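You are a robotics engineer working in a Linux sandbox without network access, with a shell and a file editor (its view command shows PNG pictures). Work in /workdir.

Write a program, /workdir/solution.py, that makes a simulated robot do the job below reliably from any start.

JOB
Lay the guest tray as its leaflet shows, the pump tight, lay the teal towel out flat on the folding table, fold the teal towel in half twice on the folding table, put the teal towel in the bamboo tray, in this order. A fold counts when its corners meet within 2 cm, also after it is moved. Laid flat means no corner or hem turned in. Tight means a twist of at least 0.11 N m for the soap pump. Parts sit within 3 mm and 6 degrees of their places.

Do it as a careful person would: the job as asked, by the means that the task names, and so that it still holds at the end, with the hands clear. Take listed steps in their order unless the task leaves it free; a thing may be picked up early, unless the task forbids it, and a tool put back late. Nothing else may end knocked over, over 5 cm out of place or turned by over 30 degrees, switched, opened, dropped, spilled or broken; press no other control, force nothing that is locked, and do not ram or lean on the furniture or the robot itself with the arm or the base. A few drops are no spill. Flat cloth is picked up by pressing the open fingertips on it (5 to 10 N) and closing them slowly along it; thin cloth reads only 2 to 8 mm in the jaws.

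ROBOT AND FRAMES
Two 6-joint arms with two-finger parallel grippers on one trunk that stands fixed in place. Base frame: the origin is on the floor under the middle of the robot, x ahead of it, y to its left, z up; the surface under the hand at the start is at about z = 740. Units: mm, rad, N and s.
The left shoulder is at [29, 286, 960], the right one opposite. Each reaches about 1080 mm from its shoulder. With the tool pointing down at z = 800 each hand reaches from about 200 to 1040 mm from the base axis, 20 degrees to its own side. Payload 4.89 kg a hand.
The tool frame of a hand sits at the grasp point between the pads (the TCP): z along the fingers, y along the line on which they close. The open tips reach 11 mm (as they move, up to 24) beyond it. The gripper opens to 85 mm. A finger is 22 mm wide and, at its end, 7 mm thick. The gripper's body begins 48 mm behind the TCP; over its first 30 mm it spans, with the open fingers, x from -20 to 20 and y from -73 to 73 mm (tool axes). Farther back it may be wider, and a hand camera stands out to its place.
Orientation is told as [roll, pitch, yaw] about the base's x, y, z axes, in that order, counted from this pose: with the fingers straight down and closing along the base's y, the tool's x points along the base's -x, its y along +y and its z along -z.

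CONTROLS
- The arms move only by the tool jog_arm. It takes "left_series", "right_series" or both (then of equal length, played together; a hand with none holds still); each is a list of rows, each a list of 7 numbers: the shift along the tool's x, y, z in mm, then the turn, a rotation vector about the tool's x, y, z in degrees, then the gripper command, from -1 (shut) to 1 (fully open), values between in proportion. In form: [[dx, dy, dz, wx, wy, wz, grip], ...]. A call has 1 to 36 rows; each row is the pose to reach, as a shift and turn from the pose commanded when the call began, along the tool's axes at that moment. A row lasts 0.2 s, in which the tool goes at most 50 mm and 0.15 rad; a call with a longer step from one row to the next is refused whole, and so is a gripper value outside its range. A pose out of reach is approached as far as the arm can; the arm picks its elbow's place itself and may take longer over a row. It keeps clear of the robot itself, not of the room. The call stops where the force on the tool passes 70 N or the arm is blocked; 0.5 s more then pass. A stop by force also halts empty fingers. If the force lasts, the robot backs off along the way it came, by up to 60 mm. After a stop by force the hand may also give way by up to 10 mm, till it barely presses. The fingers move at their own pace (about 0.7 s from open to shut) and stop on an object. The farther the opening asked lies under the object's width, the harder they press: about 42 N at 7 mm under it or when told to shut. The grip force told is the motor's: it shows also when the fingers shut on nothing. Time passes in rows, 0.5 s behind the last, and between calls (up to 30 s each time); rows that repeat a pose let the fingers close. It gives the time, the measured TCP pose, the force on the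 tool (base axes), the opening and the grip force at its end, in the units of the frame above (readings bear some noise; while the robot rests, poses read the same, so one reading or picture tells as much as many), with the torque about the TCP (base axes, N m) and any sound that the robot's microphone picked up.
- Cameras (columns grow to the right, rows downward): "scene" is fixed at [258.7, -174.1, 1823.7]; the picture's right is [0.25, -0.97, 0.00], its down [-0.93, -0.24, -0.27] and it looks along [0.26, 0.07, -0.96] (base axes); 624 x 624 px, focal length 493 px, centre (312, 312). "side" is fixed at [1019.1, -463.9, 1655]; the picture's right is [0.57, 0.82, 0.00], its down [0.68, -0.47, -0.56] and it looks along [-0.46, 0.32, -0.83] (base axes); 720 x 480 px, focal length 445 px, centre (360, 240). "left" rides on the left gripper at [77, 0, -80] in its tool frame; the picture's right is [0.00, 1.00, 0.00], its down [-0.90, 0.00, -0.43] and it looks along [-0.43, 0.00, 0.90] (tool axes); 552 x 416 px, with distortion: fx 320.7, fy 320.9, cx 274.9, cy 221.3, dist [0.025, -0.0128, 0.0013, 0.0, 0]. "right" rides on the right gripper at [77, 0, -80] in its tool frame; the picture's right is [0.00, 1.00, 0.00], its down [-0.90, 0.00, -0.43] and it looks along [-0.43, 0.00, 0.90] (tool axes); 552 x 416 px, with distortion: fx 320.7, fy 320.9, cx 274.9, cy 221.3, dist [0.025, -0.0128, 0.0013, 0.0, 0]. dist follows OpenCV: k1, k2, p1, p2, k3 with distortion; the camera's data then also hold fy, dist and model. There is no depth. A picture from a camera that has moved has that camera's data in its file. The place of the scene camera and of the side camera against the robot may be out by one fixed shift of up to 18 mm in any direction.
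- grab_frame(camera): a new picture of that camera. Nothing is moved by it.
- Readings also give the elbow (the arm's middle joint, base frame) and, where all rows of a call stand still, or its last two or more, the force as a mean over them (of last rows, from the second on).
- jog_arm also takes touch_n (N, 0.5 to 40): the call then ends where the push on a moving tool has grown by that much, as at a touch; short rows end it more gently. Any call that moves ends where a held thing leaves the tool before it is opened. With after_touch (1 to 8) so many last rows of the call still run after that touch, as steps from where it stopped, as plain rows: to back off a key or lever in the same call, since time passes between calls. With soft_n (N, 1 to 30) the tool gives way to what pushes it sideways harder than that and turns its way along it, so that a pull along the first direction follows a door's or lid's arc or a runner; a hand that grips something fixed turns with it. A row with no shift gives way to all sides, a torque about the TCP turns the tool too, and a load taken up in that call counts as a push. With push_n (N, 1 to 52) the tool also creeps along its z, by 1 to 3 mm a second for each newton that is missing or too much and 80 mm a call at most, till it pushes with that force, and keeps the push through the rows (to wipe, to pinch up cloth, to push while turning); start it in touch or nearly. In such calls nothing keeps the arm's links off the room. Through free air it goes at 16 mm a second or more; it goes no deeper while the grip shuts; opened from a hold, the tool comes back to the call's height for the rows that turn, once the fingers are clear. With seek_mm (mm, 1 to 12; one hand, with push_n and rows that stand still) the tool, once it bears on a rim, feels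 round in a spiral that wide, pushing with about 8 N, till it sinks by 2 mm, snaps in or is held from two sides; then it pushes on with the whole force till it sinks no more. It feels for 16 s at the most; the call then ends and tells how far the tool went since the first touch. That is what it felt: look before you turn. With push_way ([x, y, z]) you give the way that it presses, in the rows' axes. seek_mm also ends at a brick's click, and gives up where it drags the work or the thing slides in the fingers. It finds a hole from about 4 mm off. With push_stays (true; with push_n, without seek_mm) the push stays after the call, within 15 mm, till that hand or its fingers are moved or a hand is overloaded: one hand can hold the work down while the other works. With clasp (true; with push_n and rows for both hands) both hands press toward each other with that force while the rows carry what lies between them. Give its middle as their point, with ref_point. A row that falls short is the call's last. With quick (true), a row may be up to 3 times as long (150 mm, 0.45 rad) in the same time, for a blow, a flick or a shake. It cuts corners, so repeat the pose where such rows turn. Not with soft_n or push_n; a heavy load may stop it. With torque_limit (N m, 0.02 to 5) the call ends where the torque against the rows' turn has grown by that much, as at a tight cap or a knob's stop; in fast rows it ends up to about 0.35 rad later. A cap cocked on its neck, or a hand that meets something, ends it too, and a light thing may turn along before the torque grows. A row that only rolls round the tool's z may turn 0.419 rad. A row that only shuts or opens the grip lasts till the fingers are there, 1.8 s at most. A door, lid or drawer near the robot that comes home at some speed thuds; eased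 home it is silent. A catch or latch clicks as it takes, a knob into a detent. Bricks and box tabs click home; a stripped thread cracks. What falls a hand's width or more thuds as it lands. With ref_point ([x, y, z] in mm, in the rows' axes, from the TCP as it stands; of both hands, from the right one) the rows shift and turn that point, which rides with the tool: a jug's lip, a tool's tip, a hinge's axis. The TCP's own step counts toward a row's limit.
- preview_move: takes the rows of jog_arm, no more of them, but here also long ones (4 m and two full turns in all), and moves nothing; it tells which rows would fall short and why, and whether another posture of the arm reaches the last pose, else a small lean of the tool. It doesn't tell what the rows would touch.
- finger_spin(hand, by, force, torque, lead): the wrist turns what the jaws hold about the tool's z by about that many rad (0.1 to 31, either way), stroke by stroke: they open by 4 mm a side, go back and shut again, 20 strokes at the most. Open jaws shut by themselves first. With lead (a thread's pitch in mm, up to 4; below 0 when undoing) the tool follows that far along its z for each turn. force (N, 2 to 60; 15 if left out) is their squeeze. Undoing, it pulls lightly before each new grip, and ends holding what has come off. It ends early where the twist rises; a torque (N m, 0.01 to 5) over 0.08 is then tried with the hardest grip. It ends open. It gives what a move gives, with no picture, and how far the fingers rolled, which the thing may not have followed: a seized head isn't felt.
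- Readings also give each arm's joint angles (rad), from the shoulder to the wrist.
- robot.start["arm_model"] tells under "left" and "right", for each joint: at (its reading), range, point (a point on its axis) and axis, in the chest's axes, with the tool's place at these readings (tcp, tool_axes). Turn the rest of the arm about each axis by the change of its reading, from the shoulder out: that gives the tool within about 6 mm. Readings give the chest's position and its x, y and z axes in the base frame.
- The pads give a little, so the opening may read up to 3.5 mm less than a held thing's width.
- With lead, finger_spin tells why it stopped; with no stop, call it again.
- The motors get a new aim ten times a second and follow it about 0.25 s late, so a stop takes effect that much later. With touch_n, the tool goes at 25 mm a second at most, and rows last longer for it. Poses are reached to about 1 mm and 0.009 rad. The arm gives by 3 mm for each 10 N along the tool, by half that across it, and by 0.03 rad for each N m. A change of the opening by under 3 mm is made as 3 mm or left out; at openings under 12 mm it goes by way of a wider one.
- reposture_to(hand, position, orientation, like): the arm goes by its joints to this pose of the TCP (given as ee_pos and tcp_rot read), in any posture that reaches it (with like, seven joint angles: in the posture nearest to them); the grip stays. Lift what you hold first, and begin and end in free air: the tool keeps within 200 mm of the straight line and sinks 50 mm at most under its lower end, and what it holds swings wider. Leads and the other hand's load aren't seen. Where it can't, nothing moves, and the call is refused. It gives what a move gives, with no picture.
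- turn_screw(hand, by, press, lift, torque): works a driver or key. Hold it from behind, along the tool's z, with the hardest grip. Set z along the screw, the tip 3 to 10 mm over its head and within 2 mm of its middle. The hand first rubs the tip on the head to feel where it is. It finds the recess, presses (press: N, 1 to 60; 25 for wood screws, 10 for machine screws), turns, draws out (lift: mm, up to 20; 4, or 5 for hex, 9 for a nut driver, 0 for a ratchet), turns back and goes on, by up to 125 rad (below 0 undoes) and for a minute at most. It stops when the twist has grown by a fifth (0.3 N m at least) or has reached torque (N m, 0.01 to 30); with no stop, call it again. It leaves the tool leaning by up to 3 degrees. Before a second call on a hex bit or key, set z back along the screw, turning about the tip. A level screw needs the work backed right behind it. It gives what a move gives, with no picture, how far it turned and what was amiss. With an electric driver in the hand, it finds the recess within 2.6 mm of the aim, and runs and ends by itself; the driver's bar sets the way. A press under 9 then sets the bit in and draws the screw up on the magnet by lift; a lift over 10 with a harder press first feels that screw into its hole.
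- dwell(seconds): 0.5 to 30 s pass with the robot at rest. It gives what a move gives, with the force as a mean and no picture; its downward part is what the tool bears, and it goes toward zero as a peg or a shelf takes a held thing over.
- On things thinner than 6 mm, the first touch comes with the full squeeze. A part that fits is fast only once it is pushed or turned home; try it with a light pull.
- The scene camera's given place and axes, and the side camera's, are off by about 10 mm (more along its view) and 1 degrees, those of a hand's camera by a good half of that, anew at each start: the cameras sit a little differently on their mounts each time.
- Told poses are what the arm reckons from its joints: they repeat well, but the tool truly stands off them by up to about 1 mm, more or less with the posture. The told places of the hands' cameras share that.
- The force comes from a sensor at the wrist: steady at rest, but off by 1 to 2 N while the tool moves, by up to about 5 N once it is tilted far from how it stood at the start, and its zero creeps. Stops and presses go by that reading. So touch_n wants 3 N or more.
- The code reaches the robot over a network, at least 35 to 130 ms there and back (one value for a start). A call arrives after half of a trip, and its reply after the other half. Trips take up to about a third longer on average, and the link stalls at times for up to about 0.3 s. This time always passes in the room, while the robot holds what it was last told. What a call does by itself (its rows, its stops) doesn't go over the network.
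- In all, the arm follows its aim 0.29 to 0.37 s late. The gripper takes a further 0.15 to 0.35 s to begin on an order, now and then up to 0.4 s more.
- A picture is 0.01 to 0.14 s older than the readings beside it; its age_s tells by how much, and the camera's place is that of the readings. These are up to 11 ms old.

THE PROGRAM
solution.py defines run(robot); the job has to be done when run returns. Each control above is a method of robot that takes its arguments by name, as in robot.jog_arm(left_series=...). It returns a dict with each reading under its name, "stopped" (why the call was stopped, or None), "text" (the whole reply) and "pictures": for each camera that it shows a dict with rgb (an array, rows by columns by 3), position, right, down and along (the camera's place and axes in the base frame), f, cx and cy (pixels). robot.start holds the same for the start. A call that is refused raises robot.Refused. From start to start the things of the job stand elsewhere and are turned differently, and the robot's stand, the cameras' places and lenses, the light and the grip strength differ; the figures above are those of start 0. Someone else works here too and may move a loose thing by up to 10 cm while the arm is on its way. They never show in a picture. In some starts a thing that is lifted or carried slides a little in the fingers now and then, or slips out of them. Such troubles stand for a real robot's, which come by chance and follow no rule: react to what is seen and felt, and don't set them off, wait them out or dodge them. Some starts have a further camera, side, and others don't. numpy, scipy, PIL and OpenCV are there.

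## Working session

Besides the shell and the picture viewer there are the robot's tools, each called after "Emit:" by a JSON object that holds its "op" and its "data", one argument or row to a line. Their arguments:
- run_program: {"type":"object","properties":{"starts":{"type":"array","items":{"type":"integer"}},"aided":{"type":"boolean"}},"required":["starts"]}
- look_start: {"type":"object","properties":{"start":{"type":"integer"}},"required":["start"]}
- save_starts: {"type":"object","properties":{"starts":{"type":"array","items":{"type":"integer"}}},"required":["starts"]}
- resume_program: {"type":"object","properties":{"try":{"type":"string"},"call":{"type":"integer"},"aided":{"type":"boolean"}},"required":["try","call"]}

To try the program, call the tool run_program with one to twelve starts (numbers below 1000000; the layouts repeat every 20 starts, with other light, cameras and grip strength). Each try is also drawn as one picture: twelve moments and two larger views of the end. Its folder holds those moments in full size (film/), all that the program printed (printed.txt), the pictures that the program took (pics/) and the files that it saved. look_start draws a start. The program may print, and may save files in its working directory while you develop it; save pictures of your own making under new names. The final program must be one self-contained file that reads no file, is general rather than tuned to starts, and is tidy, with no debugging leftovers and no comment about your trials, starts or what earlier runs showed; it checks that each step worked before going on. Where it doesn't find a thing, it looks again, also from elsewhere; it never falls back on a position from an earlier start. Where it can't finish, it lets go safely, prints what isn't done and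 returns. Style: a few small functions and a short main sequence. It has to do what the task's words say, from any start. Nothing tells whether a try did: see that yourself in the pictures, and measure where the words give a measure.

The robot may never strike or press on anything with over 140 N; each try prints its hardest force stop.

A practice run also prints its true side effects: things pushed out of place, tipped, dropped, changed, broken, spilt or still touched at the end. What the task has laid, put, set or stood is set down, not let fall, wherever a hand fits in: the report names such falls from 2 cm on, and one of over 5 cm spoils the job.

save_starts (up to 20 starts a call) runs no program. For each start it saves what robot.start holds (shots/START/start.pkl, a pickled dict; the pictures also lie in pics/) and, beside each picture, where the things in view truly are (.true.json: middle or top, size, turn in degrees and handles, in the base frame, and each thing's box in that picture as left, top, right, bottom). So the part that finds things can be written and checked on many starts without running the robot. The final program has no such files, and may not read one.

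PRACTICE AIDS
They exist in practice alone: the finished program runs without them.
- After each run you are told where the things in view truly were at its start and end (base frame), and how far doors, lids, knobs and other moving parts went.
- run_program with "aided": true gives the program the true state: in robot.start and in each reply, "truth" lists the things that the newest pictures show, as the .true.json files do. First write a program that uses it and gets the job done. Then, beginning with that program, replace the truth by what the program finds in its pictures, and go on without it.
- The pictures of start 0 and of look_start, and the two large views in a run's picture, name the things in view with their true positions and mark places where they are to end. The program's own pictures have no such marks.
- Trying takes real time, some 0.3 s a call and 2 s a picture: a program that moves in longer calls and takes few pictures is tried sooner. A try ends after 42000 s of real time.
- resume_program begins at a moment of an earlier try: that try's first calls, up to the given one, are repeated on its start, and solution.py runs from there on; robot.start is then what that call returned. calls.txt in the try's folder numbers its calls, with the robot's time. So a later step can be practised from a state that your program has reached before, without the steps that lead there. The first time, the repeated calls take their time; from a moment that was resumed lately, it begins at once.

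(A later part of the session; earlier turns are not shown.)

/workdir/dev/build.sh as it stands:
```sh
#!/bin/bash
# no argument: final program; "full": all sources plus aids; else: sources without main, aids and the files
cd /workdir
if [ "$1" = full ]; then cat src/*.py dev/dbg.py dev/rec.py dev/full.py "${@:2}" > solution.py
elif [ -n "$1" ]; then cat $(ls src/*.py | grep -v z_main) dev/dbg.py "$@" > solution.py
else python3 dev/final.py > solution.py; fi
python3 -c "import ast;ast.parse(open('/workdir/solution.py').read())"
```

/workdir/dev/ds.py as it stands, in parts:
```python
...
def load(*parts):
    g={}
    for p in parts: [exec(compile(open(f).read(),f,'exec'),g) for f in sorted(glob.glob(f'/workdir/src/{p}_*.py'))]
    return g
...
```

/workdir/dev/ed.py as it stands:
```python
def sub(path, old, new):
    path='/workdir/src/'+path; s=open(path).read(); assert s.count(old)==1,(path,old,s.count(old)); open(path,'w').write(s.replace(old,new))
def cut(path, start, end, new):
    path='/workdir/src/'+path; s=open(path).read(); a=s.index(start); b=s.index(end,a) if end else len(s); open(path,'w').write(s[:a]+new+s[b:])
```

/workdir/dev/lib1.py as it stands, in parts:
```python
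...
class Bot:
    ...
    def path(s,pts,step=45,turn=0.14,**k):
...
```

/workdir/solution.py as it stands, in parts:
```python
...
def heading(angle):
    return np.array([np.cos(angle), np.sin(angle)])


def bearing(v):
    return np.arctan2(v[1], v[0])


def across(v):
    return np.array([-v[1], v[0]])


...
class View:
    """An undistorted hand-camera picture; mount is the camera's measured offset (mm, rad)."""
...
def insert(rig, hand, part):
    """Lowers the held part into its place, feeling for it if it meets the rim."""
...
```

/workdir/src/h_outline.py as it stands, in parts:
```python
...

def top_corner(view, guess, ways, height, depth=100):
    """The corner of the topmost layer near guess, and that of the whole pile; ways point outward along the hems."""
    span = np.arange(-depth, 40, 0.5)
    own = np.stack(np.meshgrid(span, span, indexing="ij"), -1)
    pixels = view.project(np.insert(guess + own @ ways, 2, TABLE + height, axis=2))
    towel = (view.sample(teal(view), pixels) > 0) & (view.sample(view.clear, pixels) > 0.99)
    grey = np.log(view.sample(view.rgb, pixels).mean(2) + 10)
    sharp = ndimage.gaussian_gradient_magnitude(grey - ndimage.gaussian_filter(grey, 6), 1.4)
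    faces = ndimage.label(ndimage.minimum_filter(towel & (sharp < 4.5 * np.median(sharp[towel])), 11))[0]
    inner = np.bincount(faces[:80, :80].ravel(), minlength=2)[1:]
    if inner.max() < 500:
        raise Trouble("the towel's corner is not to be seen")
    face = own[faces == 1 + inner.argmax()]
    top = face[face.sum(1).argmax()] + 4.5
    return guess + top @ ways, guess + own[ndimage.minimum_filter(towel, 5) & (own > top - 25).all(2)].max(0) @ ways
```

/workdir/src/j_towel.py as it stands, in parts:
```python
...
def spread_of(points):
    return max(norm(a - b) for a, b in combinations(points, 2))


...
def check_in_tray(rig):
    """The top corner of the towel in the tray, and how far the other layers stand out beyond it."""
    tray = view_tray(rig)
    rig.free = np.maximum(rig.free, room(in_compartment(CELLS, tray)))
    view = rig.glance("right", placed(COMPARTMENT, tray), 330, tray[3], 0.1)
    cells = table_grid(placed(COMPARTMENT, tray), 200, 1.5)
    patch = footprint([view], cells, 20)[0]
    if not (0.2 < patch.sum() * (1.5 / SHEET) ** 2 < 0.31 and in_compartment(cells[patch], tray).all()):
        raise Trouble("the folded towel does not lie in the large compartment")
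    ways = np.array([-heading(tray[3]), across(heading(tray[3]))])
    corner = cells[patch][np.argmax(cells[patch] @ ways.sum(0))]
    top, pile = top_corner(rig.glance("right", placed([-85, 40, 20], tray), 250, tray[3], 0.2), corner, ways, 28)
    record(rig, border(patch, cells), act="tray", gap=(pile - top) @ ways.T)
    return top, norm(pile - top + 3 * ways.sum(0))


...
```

```bash
cd /workdir/dev; cp -r ../src src_055; cat > /tmp/p63.py <<'E'
from ed import *
sub('h_outline.py','''    """The corner of the topmost layer near guess, and that of the whole pile; ways point outward along the hems."""''','''    """The top layer's corner near guess, then those that stand out most along ways, which point out along the hems."""''')
sub('h_outline.py','''    return guess + top @ ways, guess + own[ndimage.minimum_filter(towel, 5) & (own > top - 25).all(2)].max(0) @ ways
''','''    pile = own[ndimage.minimum_filter(towel, 5) & (own > top - 25).all(2)] + 4
    return guess + np.array([top, *pile[(pile @ [[1, 0.3], [0.3, 1]]).argmax(0)]]) @ ways
''')
sub('j_towel.py','''    """The top corner of the towel in the tray, and how far the other layers stand out beyond it."""''','''    """The top corner of the towel in the tray, and how far apart the corners that show are."""''')
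sub('j_towel.py','    top, pile = top_corner(rig.glance','    pile = top_corner(rig.glance')
sub('j_towel.py','gap=(pile - top) @ ways.T','gap=(pile - pile[0]) @ ways.T')
sub('j_towel.py','    return top, norm(pile - top + 3 * ways.sum(0))','    return pile[0], spread_of(pile)')
E
PYTHONPATH=. python3 /tmp/p63.py; cd ..; sed -i 's/top_corner/layer_corners/g' src/*.py; dev/build.sh; python3 dev/lint.py; diff dev/solution_055.py solution.py; cat > /tmp/q7.py <<'E'
import sys,pickle; sys.path.insert(0,'/workdir'); sys.dont_write_bytecode=True
from solution import *
out=[]
for name,d,c in pickle.load(open('/workdir/dev/traycases.pkl','rb')):
    v=View.__new__(View); v.__dict__=d; v.rgb=np.float32(v.rgb)
    yaw=bearing(v.told[1][:,0])-np.pi/2; ways=np.array([-heading(yaw),across(heading(yaw))])
    c=c[:,:2]; out.append('%.0f/%.0f'%(spread_of(c),spread_of(layer_corners(v,c[np.argmax(c@ways.sum(0))],ways,28))))
print(*out)
E
python3 /tmp/q7.py; cp solution.py dev/solution_cand56.py
```

```text
undefined set()
unused set()
1660 lines; longest 120
1316,1317c1316,1317
< def top_corner(view, guess, ways, height, depth=100):
<     """The corner of the topmost layer near guess, and that of the whole pile; ways point outward along the hems."""
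---
> def layer_corners(view, guess, ways, height, depth=100):
>     """The top layer's corner near guess, then those that stand out most along ways, which point out along the hems."""
1330c1330,1331
<     return guess + top @ ways, guess + own[ndimage.minimum_filter(towel, 5) & (own > top - 25).all(2)].max(0) @ ways
---
>     pile = own[ndimage.minimum_filter(towel, 5) & (own > top - 25).all(2)] + 4
>     return guess + np.array([top, *pile[(pile @ [[1, 0.3], [0.3, 1]]).argmax(0)]]) @ ways
1542c1543
<     lower = {hand: top_corner(views[hand], near[hand] - 15 * way, ways[hand], 6, 50)[0] for hand in HANDS}
---
>     lower = {hand: layer_corners(views[hand], near[hand] - 15 * way, ways[hand], 6, 50)[0] for hand in HANDS}
1550c1551
<     return lower, {hand: top_corner(rig.look(hand), lower[hand], ways[hand], 13)[0] for hand in HANDS}
---
>     return lower, {hand: layer_corners(rig.look(hand), lower[hand], ways[hand], 13)[0] for hand in HANDS}
1560c1561
<     moved = top_corner(view, upper["left"] - 30 * way, ways, 13, 50)[0] - upper["left"]
---
>     moved = layer_corners(view, upper["left"] - 30 * way, ways, 13, 50)[0] - upper["left"]
1565c1566
<     top = top_corner(rig.look("right"), end, ways, 25)[0]
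---
>     top = layer_corners(rig.look("right"), end, ways, 25)[0]
1588c1589
<     """The top corner of the towel in the tray, and how far the other layers stand out beyond it."""
---
>     """The top corner of the towel in the tray, and how far apart the corners that show are."""
1598,1599c1599,1600
<     top, pile = top_corner(rig.glance("right", placed([-85, 40, 20], tray), 250, tray[3], 0.2), corner, ways, 28)
<     return top, norm(pile - top + 3 * ways.sum(0))
---
>     pile = layer_corners(rig.glance("right", placed([-85, 40, 20], tray), 250, tray[3], 0.2), corner, ways, 28)
>     return pile[0], spread_of(pile)
13/13 14/15 11/11 12/13 7/9 17/16 21/23 11/11 7/9 10/9 10/8 10/11 14/14 7/8 9/9 13/15 14/13 15/2 12/13 16/16 8/8 11/11 12/13 14/13 14/13 16/16 17/17 12/13 12/10 14/12 13/14 12/11 10/9
```

Emit:
{"op": "run_program", "data": {
  "starts": [262,264,265,266,267,268,270,271,272,273,274,275]
}}

```text
start 262: the program ran to its end; ended at 1204 s after 505 calls; force stops 0; side effects: none; picture: runs/056_start262/film.png
truly, at the start (base frame, mm): bamboo tray middle [547.0, -249.0, 750.0], turned -95.0 degrees; square soap bottle middle [566.0, 396.0, 788.0], turned -83.0 degrees; soap dish middle [485.0, 351.0, 757.0], turned -83.0 degrees; guest soap middle [409.0, 342.0, 755.0], turned -83.0 degrees; soap pump middle [566.0, 325.0, 801.0], turned -83.0 degrees; teal towel middle [536.0, 60.0, 761.0], its own corners [[554.0, 64.0, 743.0], [656.0, 66.0, 754.0], [503.0, 94.0, 779.0], [408.0, 151.0, 743.0]], 24% lying open; folding table top [740.0, -230.0, 740.0], turned -90.0 degrees; bamboo tray top [501.0, -245.0, 745.0], turned -95.0 degrees; soap things tray middle [490.0, 351.0, 773.0], turned -83.0 degrees
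truly, at the end (base frame, mm): bamboo tray middle [547.0, -249.0, 750.0], turned -95.0 degrees; square soap bottle middle [663.0, -200.0, 789.0], turned -97.0 degrees; soap dish middle [653.0, -301.0, 758.0], turned -96.0 degrees; guest soap middle [652.0, -301.0, 778.0], turned -96.0 degrees; soap pump middle [654.0, -199.0, 818.0], turned -96.0 degrees; teal towel middle [498.0, -253.0, 758.0], its own corners [[430.0, -177.0, 748.0], [443.0, -180.0, 776.0], [437.0, -171.0, 762.0], [436.0, -170.0, 756.0]], 26% lying open; folding table top [740.0, -230.0, 740.0], turned -90.0 degrees; bamboo tray top [501.0, -245.0, 745.0], turned -95.0 degrees
Trouble: stopped in row 4 (right hand): the held thing left the tool; the commanded pose is now the measured one
Trouble: the towel's corners do not meet
Trouble: the towel's corners do not meet
The job is done.

start 264: the program ran to its end; ended at 654 s after 301 calls; force stops 0; side effects: none; picture: runs/056_start264/film.png
truly, at the start (base frame, mm): bamboo tray middle [552.0, -265.0, 750.0], turned -95.0 degrees; square soap bottle middle [580.0, 321.0, 788.0], turned -94.0 degrees; soap dish middle [493.0, 292.0, 757.0], turned -94.0 degrees; guest soap middle [416.0, 297.0, 755.0], turned -94.0 degrees; soap pump middle [390.0, 370.0, 764.0], turned -37.0 degrees; teal towel middle [578.0, 13.0, 764.0], its own corners [[597.0, 23.0, 743.0], [695.0, 42.0, 754.0], [600.0, -65.0, 788.0], [443.0, 81.0, 743.0]], 23% lying open; folding table top [740.0, -280.0, 740.0], turned -90.0 degrees; bamboo tray top [506.0, -261.0, 745.0], turned -95.0 degrees; soap things tray middle [498.0, 291.0, 773.0], turned -94.0 degrees; guest tray leaflet middle [872.0, -69.0, 873.0], turned -84.0 degrees
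truly, at the end (base frame, mm): bamboo tray middle [552.0, -265.0, 750.0], turned -95.0 degrees; square soap bottle middle [667.0, -215.0, 789.0], turned -97.0 degrees; soap dish middle [659.0, -316.0, 758.0], turned -95.0 degrees; guest soap middle [659.0, -316.0, 778.0], turned -95.0 degrees; soap pump middle [659.0, -214.0, 818.0], turned -96.0 degrees; teal towel middle [509.0, -274.0, 758.0], its own corners [[448.0, -188.0, 762.0], [449.0, -196.0, 754.0], [446.0, -197.0, 748.0], [444.0, -197.0, 771.0]], 26% lying open; folding table top [740.0, -280.0, 740.0], turned -90.0 degrees; bamboo tray top [506.0, -261.0, 745.0], turned -95.0 degrees
The job is done.

start 265: the program ran to its end; ended at 640 s after 287 calls; force stops 0; side effects: none; picture: runs/056_start265/film.png
truly, at the start (base frame, mm): bamboo tray middle [512.0, -409.0, 750.0], turned -72.0 degrees; square soap bottle middle [516.0, 247.0, 788.0], turned -89.0 degrees; soap dish middle [432.0, 211.0, 757.0], turned -89.0 degrees; guest soap middle [355.0, 209.0, 755.0], turned -89.0 degrees; soap pump middle [440.0, 295.0, 752.0], turned -165.0 degrees; teal towel middle [503.0, -156.0, 763.0], its own corners [[525.0, -144.0, 743.0], [618.0, -119.0, 754.0], [506.0, -240.0, 768.0], [369.0, -94.0, 743.0]], 24% lying open; folding table top [690.0, -380.0, 740.0], turned -90.0 degrees; bamboo tray top [469.0, -423.0, 745.0], turned -72.0 degrees; soap things tray middle [437.0, 211.0, 773.0], turned -89.0 degrees; guest tray leaflet middle [879.0, -168.0, 873.0], turned -81.0 degrees
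truly, at the end (base frame, mm): bamboo tray middle [512.0, -409.0, 750.0], turned -72.0 degrees; square soap bottle middle [600.0, -318.0, 789.0], turned -74.0 degrees; soap dish middle [631.0, -415.0, 758.0], turned -72.0 degrees; guest soap middle [630.0, -415.0, 778.0], turned -73.0 degrees; soap pump middle [591.0, -320.0, 818.0], turned -75.0 degrees; teal towel middle [474.0, -429.0, 759.0], its own corners [[390.0, -380.0, 759.0], [391.0, -373.0, 754.0], [381.0, -377.0, 748.0], [389.0, -382.0, 768.0]], 25% lying open; folding table top [690.0, -380.0, 740.0], turned -90.0 degrees; bamboo tray top [469.0, -423.0, 745.0], turned -72.0 degrees
The job is done.

start 266: the program ran to its end; ended at 2603 s after 1122 calls; force stops 0; side effects: none; picture: runs/056_start266/film.png
truly, at the start (base frame, mm): bamboo tray middle [458.0, -281.0, 750.0], turned -67.0 degrees; square soap bottle middle [471.0, 373.0, 788.0], turned -90.0 degrees; soap dish middle [386.0, 338.0, 757.0], turned -90.0 degrees; guest soap middle [309.0, 337.0, 755.0], turned -90.0 degrees; soap pump middle [463.0, 303.0, 801.0], turned -90.0 degrees; teal towel middle [455.0, 84.0, 761.0], its own corners [[472.0, 89.0, 743.0], [575.0, 89.0, 754.0], [423.0, 119.0, 780.0], [326.0, 177.0, 743.0]], 24% lying open; folding table top [640.0, -230.0, 740.0], turned -90.0 degrees; bamboo tray top [416.0, -299.0, 745.0], turned -67.0 degrees; guest tray leaflet middle [772.0, -28.0, 873.0], turned -91.0 degrees; soap things tray middle [391.0, 338.0, 773.0], turned -90.0 degrees
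truly, at the end (base frame, mm): bamboo tray middle [458.0, -280.0, 750.0], turned -67.0 degrees; square soap bottle middle [536.0, -181.0, 789.0], turned -69.0 degrees; soap dish middle [577.0, -275.0, 758.0], turned -67.0 degrees; guest soap middle [578.0, -275.0, 778.0], turned -66.0 degrees; soap pump middle [528.0, -184.0, 818.0], turned -70.0 degrees; teal towel middle [421.0, -304.0, 757.0], its own corners [[325.0, -263.0, 754.0], [325.0, -262.0, 763.0], [329.0, -271.0, 767.0], [328.0, -268.0, 748.0]], 26% lying open; folding table top [640.0, -230.0, 740.0], turned -90.0 degrees; bamboo tray top [416.0, -299.0, 745.0], turned -67.0 degrees
Trouble: the towel's corners do not meet
Trouble: the towel's corners do not meet
Trouble: the towel's corners do not meet
Trouble: the towel's corners do not meet
The job is done.

start 267: the program ran to its end; ended at 1741 s after 723 calls; force stops 0; side effects: none; picture: runs/056_start267/film.png
truly, at the start (base frame, mm): bamboo tray middle [614.0, -280.0, 750.0], turned -68.0 degrees; square soap bottle middle [618.0, 335.0, 788.0], turned -89.0 degrees; soap dish middle [534.0, 298.0, 757.0], turned -89.0 degrees; guest soap middle [457.0, 296.0, 755.0], turned -89.0 degrees; soap pump middle [612.0, 265.0, 801.0], turned -89.0 degrees; teal towel middle [600.0, 35.0, 762.0], its own corners [[620.0, 43.0, 743.0], [718.0, 52.0, 752.0], [549.0, 69.0, 784.0], [472.0, 116.0, 743.0]], 23% lying open; folding table top [790.0, -280.0, 740.0], turned -90.0 degrees; bamboo tray top [572.0, -297.0, 745.0], turned -68.0 degrees; soap things tray middle [539.0, 298.0, 773.0], turned -89.0 degrees
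truly, at the end (base frame, mm): bamboo tray middle [615.0, -280.0, 750.0], turned -68.0 degrees; square soap bottle middle [696.0, -184.0, 789.0], turned -68.0 degrees; soap dish middle [733.0, -278.0, 758.0], turned -69.0 degrees; guest soap middle [734.0, -279.0, 778.0], turned -68.0 degrees; soap pump middle [688.0, -187.0, 818.0], turned -68.0 degrees; teal towel middle [579.0, -307.0, 758.0], its own corners [[487.0, -257.0, 756.0], [482.0, -267.0, 757.0], [493.0, -271.0, 772.0], [488.0, -265.0, 748.0]], 26% lying open; folding table top [790.0, -280.0, 740.0], turned -90.0 degrees; bamboo tray top [572.0, -297.0, 745.0], turned -68.0 degrees
Trouble: the towel's corners do not meet
Trouble: the fingers did not get the cloth
Trouble: the towel's corners do not meet
The job is done.

start 268: the program ran to its end; ended at 1844 s after 1098 calls; force stops 0; side effects: none; picture: runs/056_start268/film.png
truly, at the start (base frame, mm): bamboo tray middle [500.0, -418.0, 750.0], turned -87.0 degrees; square soap bottle middle [523.0, 293.0, 788.0], turned -90.0 degrees; soap dish middle [439.0, 257.0, 757.0], turned -90.0 degrees; guest soap middle [362.0, 257.0, 755.0], turned -90.0 degrees; soap pump middle [515.0, 223.0, 801.0], turned -90.0 degrees; teal towel middle [530.0, -85.0, 763.0], its own corners [[549.0, -71.0, 743.0], [642.0, -44.0, 753.0], [559.0, -159.0, 787.0], [394.0, -13.0, 743.0]], 23% lying open; folding table top [690.0, -330.0, 740.0], turned -90.0 degrees; bamboo tray top [454.0, -420.0, 745.0], turned -87.0 degrees; soap things tray middle [444.0, 257.0, 773.0], turned -90.0 degrees
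truly, at the end (base frame, mm): bamboo tray middle [501.0, -418.0, 750.0], turned -87.0 degrees; square soap bottle middle [608.0, -352.0, 789.0], turned -89.0 degrees; soap dish middle [614.0, -455.0, 758.0], turned -87.0 degrees; guest soap middle [614.0, -454.0, 778.0], turned -87.0 degrees; soap pump middle [600.0, -352.0, 818.0], turned -90.0 degrees; teal towel middle [460.0, -431.0, 758.0], its own corners [[392.0, -355.0, 759.0], [393.0, -358.0, 753.0], [389.0, -360.0, 748.0], [388.0, -360.0, 769.0]], 26% lying open; folding table top [690.0, -330.0, 740.0], turned -90.0 degrees; bamboo tray top [455.0, -420.0, 745.0], turned -87.0 degrees
Trouble: stopped in row 3 (right hand): the held thing left the tool; the commanded pose is now the measured one
Trouble: stopped in row 2 (right hand): the held thing left the tool; the commanded pose is now the measured one
The job is done.

start 270: the program ran to its end; ended at 960 s after 433 calls; force stops 0; side effects: none; picture: runs/056_start270/film.png
truly, at the start (base frame, mm): bamboo tray middle [568.0, -358.0, 750.0], turned -83.0 degrees; square soap bottle middle [572.0, 416.0, 788.0], turned -91.0 degrees; soap dish middle [486.0, 383.0, 757.0], turned -91.0 degrees; guest soap middle [409.0, 384.0, 755.0], turned -91.0 degrees; soap pump middle [358.0, 326.0, 768.0], turned 60.0 degrees; teal towel middle [575.0, 21.0, 761.0], its own corners [[593.0, 26.0, 743.0], [689.0, 51.0, 754.0], [540.0, 47.0, 778.0], [436.0, 93.0, 743.0]], 25% lying open; folding table top [740.0, -230.0, 740.0], turned -90.0 degrees; bamboo tray top [522.0, -363.0, 745.0], turned -83.0 degrees; soap things tray middle [491.0, 382.0, 773.0], turned -91.0 degrees
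truly, at the end (base frame, mm): bamboo tray middle [568.0, -357.0, 750.0], turned -83.0 degrees; square soap bottle middle [670.0, -284.0, 789.0], turned -85.0 degrees; soap dish middle [683.0, -386.0, 758.0], turned -83.0 degrees; guest soap middle [682.0, -385.0, 778.0], turned -83.0 degrees; soap pump middle [662.0, -284.0, 818.0], turned -87.0 degrees; teal towel middle [528.0, -369.0, 758.0], its own corners [[453.0, -302.0, 763.0], [448.0, -303.0, 758.0], [444.0, -305.0, 748.0], [455.0, -306.0, 768.0]], 26% lying open; folding table top [740.0, -230.0, 740.0], turned -90.0 degrees; bamboo tray top [522.0, -363.0, 745.0], turned -83.0 degrees
The job is done.

start 271: the program ran to its end; ended at 731 s after 339 calls; force stops 0; side effects: none; picture: runs/056_start271/film.png
truly, at the start (base frame, mm): bamboo tray middle [501.0, -410.0, 750.0], turned -71.0 degrees; square soap bottle middle [535.0, 210.0, 788.0], turned -96.0 degrees; soap dish middle [447.0, 185.0, 757.0], turned -96.0 degrees; guest soap middle [370.0, 193.0, 755.0], turned -96.0 degrees; soap pump middle [519.0, 142.0, 801.0], turned -96.0 degrees; teal towel middle [495.0, -97.0, 761.0], its own corners [[513.0, -93.0, 743.0], [615.0, -90.0, 754.0], [463.0, -63.0, 778.0], [368.0, -5.0, 743.0]], 24% lying open; folding table top [690.0, -380.0, 740.0], turned -90.0 degrees; bamboo tray top [457.0, -425.0, 745.0], turned -71.0 degrees; soap things tray middle [452.0, 184.0, 773.0], turned -96.0 degrees; guest tray leaflet middle [847.0, -173.0, 873.0], turned -90.0 degrees
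truly, at the end (base frame, mm): bamboo tray middle [501.0, -409.0, 750.0], turned -72.0 degrees; square soap bottle middle [587.0, -318.0, 789.0], turned -73.0 degrees; soap dish middle [619.0, -415.0, 758.0], turned -72.0 degrees; guest soap middle [619.0, -415.0, 778.0], turned -72.0 degrees; soap pump middle [579.0, -320.0, 818.0], turned -72.0 degrees; teal towel middle [459.0, -432.0, 758.0], its own corners [[370.0, -390.0, 767.0], [370.0, -378.0, 760.0], [369.0, -380.0, 755.0], [370.0, -383.0, 748.0]], 26% lying open; folding table top [690.0, -380.0, 740.0], turned -90.0 degrees; bamboo tray top [457.0, -423.0, 745.0], turned -72.0 degrees
Trouble: stopped in row 3 (right hand): the held thing left the tool; the commanded pose is now the measured one
The job is done.

start 272: the program ran to its end; ended at 1110 s after 482 calls; force stops 0; side effects: none; picture: runs/056_start272/film.png
truly, at the start (base frame, mm): bamboo tray middle [610.0, -301.0, 750.0], turned -66.0 degrees; square soap bottle middle [617.0, 405.0, 788.0], turned -87.0 degrees; soap dish middle [534.0, 365.0, 757.0], turned -87.0 degrees; guest soap middle [457.0, 361.0, 755.0], turned -87.0 degrees; soap pump middle [612.0, 335.0, 801.0], turned -87.0 degrees; teal towel middle [653.0, 56.0, 761.0], its own corners [[669.0, 63.0, 743.0], [767.0, 72.0, 753.0], [628.0, 90.0, 776.0], [525.0, 145.0, 743.0]], 25% lying open; folding table top [790.0, -230.0, 740.0], turned -90.0 degrees; bamboo tray top [568.0, -320.0, 745.0], turned -66.0 degrees; soap things tray middle [539.0, 366.0, 773.0], turned -87.0 degrees
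truly, at the end (base frame, mm): bamboo tray middle [610.0, -301.0, 750.0], turned -66.0 degrees; square soap bottle middle [688.0, -201.0, 789.0], turned -67.0 degrees; soap dish middle [729.0, -295.0, 758.0], turned -66.0 degrees; guest soap middle [728.0, -295.0, 778.0], turned -67.0 degrees; soap pump middle [680.0, -205.0, 818.0], turned -66.0 degrees; teal towel middle [571.0, -326.0, 757.0], its own corners [[480.0, -290.0, 768.0], [478.0, -285.0, 748.0], [479.0, -280.0, 753.0], [476.0, -279.0, 759.0]], 26% lying open; folding table top [790.0, -230.0, 740.0], turned -90.0 degrees; bamboo tray top [568.0, -320.0, 745.0], turned -66.0 degrees
Trouble: the towel's corners do not meet
Trouble: the towel's corners do not meet
The job is done.

start 273: the program ran to its end; ended at 829 s after 378 calls; force stops 0; side effects: none; picture: runs/056_start273/film.png
truly, at the start (base frame, mm): bamboo tray middle [632.0, -351.0, 750.0], turned -93.0 degrees; square soap bottle middle [685.0, 298.0, 788.0], turned -89.0 degrees; soap dish middle [601.0, 261.0, 757.0], turned -89.0 degrees; guest soap middle [524.0, 260.0, 755.0], turned -89.0 degrees; soap pump middle [448.0, 303.0, 751.0], turned 173.0 degrees; teal towel middle [662.0, -31.0, 762.0], its own corners [[682.0, -26.0, 743.0], [782.0, -23.0, 752.0], [614.0, 7.0, 788.0], [544.0, 60.0, 743.0]], 24% lying open; folding table top [840.0, -330.0, 740.0], turned -90.0 degrees; bamboo tray top [586.0, -349.0, 745.0], turned -93.0 degrees; soap things tray middle [606.0, 262.0, 773.0], turned -89.0 degrees; guest tray leaflet middle [1021.0, -127.0, 873.0], turned -91.0 degrees
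truly, at the end (base frame, mm): bamboo tray middle [633.0, -350.0, 750.0], turned -94.0 degrees; square soap bottle middle [748.0, -297.0, 789.0], turned -95.0 degrees; soap dish middle [742.0, -399.0, 758.0], turned -93.0 degrees; guest soap middle [742.0, -398.0, 778.0], turned -93.0 degrees; soap pump middle [739.0, -296.0, 818.0], turned -93.0 degrees; teal towel middle [590.0, -358.0, 758.0], its own corners [[528.0, -276.0, 762.0], [524.0, -282.0, 756.0], [525.0, -280.0, 748.0], [524.0, -288.0, 769.0]], 25% lying open; folding table top [840.0, -330.0, 740.0], turned -90.0 degrees; bamboo tray top [587.0, -347.0, 745.0], turned -94.0 degrees
The job is done.

start 274: the program ran to its end; ended at 827 s after 382 calls; force stops 0; side effects: none; picture: runs/056_start274/film.png
truly, at the start (base frame, mm): bamboo tray middle [565.0, -374.0, 750.0], turned -109.0 degrees; square soap bottle middle [586.0, 375.0, 788.0], turned -89.0 degrees; soap dish middle [501.0, 339.0, 757.0], turned -89.0 degrees; guest soap middle [424.0, 338.0, 755.0], turned -89.0 degrees; soap pump middle [524.0, 271.0, 764.0], turned 84.0 degrees; teal towel middle [568.0, -29.0, 761.0], its own corners [[586.0, -24.0, 743.0], [686.0, -4.0, 754.0], [533.0, 1.0, 778.0], [428.0, 43.0, 743.0]], 24% lying open; folding table top [740.0, -280.0, 740.0], turned -90.0 degrees; bamboo tray top [522.0, -359.0, 745.0], turned -109.0 degrees; soap things tray middle [506.0, 339.0, 773.0], turned -89.0 degrees; guest tray leaflet middle [925.0, -87.0, 873.0], turned -93.0 degrees
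truly, at the end (base frame, mm): bamboo tray middle [565.0, -374.0, 750.0], turned -109.0 degrees; square soap bottle middle [689.0, -354.0, 789.0], turned -111.0 degrees; soap dish middle [656.0, -449.0, 758.0], turned -109.0 degrees; guest soap middle [657.0, -450.0, 778.0], turned -109.0 degrees; soap pump middle [681.0, -351.0, 818.0], turned -107.0 degrees; teal towel middle [517.0, -365.0, 758.0], its own corners [[472.0, -281.0, 769.0], [476.0, -268.0, 758.0], [469.0, -268.0, 752.0], [480.0, -277.0, 748.0]], 26% lying open; folding table top [740.0, -280.0, 740.0], turned -90.0 degrees; bamboo tray top [521.0, -359.0, 745.0], turned -109.0 degrees
The job is done.

start 275: the program ran to its end; ended at 1701 s after 751 calls; force stops 0; side effects: none; picture: runs/056_start275/film.png
truly, at the start (base frame, mm): bamboo tray middle [566.0, -337.0, 750.0], turned -76.0 degrees; square soap bottle middle [570.0, 450.0, 788.0], turned -90.0 degrees; soap dish middle [484.0, 416.0, 757.0], turned -90.0 degrees; guest soap middle [407.0, 416.0, 755.0], turned -90.0 degrees; soap pump middle [561.0, 380.0, 801.0], turned -90.0 degrees; teal towel middle [579.0, 85.0, 761.0], its own corners [[599.0, 90.0, 742.0], [697.0, 114.0, 755.0], [534.0, 109.0, 779.0], [437.0, 151.0, 743.0]], 24% lying open; folding table top [740.0, -180.0, 740.0], turned -90.0 degrees; bamboo tray top [521.0, -348.0, 745.0], turned -76.0 degrees; soap things tray middle [489.0, 416.0, 773.0], turned -90.0 degrees; guest tray leaflet middle [905.0, 4.0, 873.0], turned -82.0 degrees
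truly, at the end (base frame, mm): bamboo tray middle [566.0, -336.0, 750.0], turned -76.0 degrees; square soap bottle middle [658.0, -251.0, 789.0], turned -78.0 degrees; soap dish middle [684.0, -350.0, 758.0], turned -75.0 degrees; guest soap middle [684.0, -350.0, 778.0], turned -75.0 degrees; soap pump middle [650.0, -253.0, 818.0], turned -76.0 degrees; teal towel middle [520.0, -353.0, 758.0], its own corners [[428.0, -304.0, 753.0], [434.0, -304.0, 748.0], [434.0, -308.0, 769.0], [429.0, -300.0, 758.0]], 26% lying open; folding table top [740.0, -180.0, 740.0], turned -90.0 degrees; bamboo tray top [521.0, -348.0, 745.0], turned -76.0 degrees
Trouble: the towel's corners do not meet
Trouble: the towel's corners do not meet
The job is done.
```

```bash
cd /workdir; cmp solution.py runs/056_start262/solution.py && echo "solution.py is the tested file"; cp solution.py dev/solution_056.py; python3 - <<'E'
import numpy as np, itertools
D={262:((547,-249,-95),(663,-200,-97),(653,-301,-96),(652,-301,-96),-96,[[430,-177,748],[443,-180,776],[437,-171,762],[436,-170,756]]),
264:((552,-265,-95),(667,-215,-97),(659,-316,-95),(659,-316,-95),-96,[[448,-188,762],[449,-196,754],[446,-197,748],[444,-197,771]]),
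265:((512,-409,-72),(600,-318,-74),(631,-415,-72),(630,-415,-73),-75,[[390,-380,759],[391,-373,754],[381,-377,748],[389,-382,768]]),
266:((458,-280,-67),(536,-181,-69),(577,-275,-67),(578,-275,-66),-70,[[325,-263,754],[325,-262,763],[329,-271,767],[328,-268,748]]),
267:((615,-280,-68),(696,-184,-68),(733,-278,-69),(734,-279,-68),-68,[[487,-257,756],[482,-267,757],[493,-271,772],[488,-265,748]]),
268:((501,-418,-87),(608,-352,-89),(614,-455,-87),(614,-454,-87),-90,[[392,-355,759],[393,-358,753],[389,-360,748],[388,-360,769]]),
270:((568,-357,-83),(670,-284,-85),(683,-386,-83),(682,-385,-83),-87,[[453,-302,763],[448,-303,758],[444,-305,748],[455,-306,768]]),
271:((501,-409,-72),(587,-318,-73),(619,-415,-72),(619,-415,-72),-72,[[370,-390,767],[370,-378,760],[369,-380,755],[370,-383,748]]),
272:((610,-301,-66),(688,-201,-67),(729,-295,-66),(728,-295,-67),-66,[[480,-290,768],[478,-285,748],[479,-280,753],[476,-279,759]]),
273:((633,-350,-94),(748,-297,-95),(742,-399,-93),(742,-398,-93),-93,[[528,-276,762],[524,-282,756],[525,-280,748],[524,-288,769]]),
274:((565,-374,-109),(689,-354,-111),(656,-449,-109),(657,-450,-109),-107,[[472,-281,769],[476,-268,758],[469,-268,752],[480,-277,748]]),
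275:((566,-336,-76),(658,-251,-78),(684,-350,-75),(684,-350,-75),-76,[[428,-304,753],[434,-304,748],[434,-308,769],[429,-300,758]])}
w=lambda a,p:(a+p/2)%p-p/2
for s,(t,b,d,so,p,c) in D.items():
    a=np.radians(t[2]+90); R=np.array([[np.cos(a),-np.sin(a)],[np.sin(a),np.cos(a)]])
    off=[np.linalg.norm((np.array(x[:2])-t[:2])@R-g) for x,g in ((b,(110.9,60)),(d,(110.9,-42)),(so,(110.9,-42)))]
    c=np.array(c); sp=lambda q:max(np.linalg.norm(x-y) for x,y in itertools.combinations(q,2))
    print(s,'mm',np.round(off,1),'deg',w(b[2]-t[2],90),w(d[2]-t[2],180),w(so[2]-t[2],180),'pump',w(p-t[2],360),'corners xy %.1f xyz %.1f height %d'%(sp(c[:,:2]),sp(c),np.ptp(c[:,2])))
E
```

```text
solution.py is the tested file
262 mm [1.1 1.  1.9] deg -2.0 -1.0 -1.0 pump -1.0 corners xy 13.3 xyz 31.0 height 28
264 mm [0.7 0.5 0.5] deg -2.0 0.0 0.0 pump -1.0 corners xy 9.8 xyz 23.1 height 23
265 mm [1.1 0.6 0.6] deg -2.0 0.0 -1.0 pump -3.0 corners xy 10.8 xyz 22.1 height 20
266 mm [0.8 0.6 1.5] deg -2.0 0.0 1.0 pump -3.0 corners xy 9.8 xyz 19.3 height 19
267 mm [1.3 0.8 1.7] deg 0.0 -1.0 0.0 pump 0.0 corners xy 15.2 xyz 25.2 height 24
268 mm [0.7 0.9 0.1] deg -2.0 0.0 0.0 pump -3.0 corners xy 6.4 xyz 21.0 height 21
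270 mm [0.8 0.9 1.2] deg -2.0 0.0 0.0 pump -4.0 corners xy 11.0 xyz 22.8 height 20
271 mm [1.  0.6 0.6] deg -1.0 0.0 0.0 pump 0.0 corners xy 12.0 xyz 20.2 height 19
272 mm [1.1 1.  0.8] deg -1.0 0.0 -1.0 pump 0.0 corners xy 11.7 xyz 20.7 height 20
273 mm [0.9 1.4 2.1] deg -1.0 1.0 1.0 pump 1.0 corners xy 12.6 xyz 22.5 height 21
274 mm [0.7 0.8 0.8] deg -2.0 0.0 0.0 pump 2.0 corners xy 14.2 xyz 22.8 height 21
275 mm [1.1 0.2 0.2] deg -2.0 1.0 1.0 pump 0.0 corners xy 9.4 xyz 21.4 height 21
```

View /workdir/runs/056_start268/film.png

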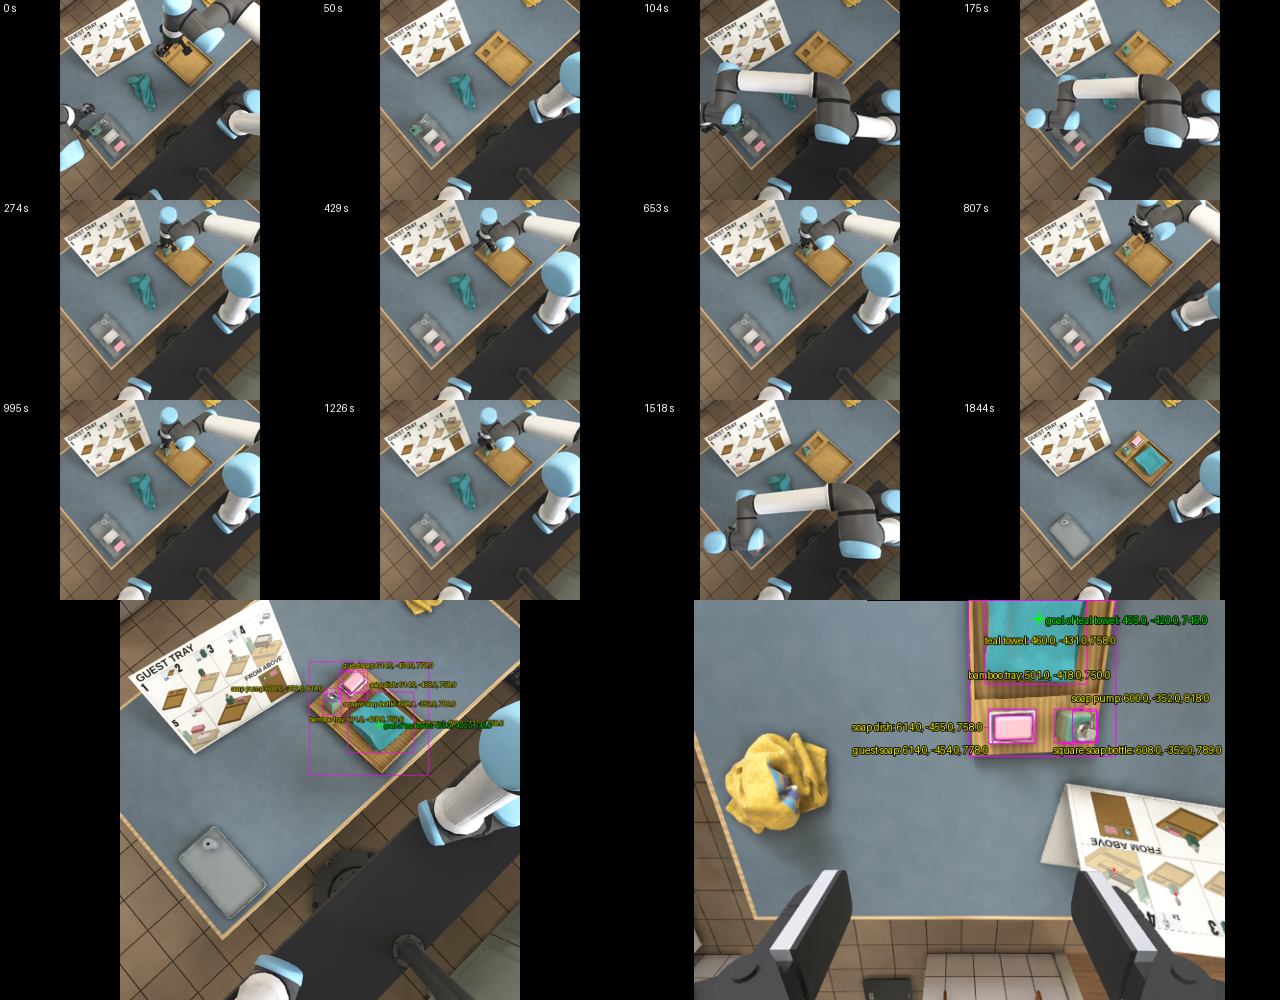

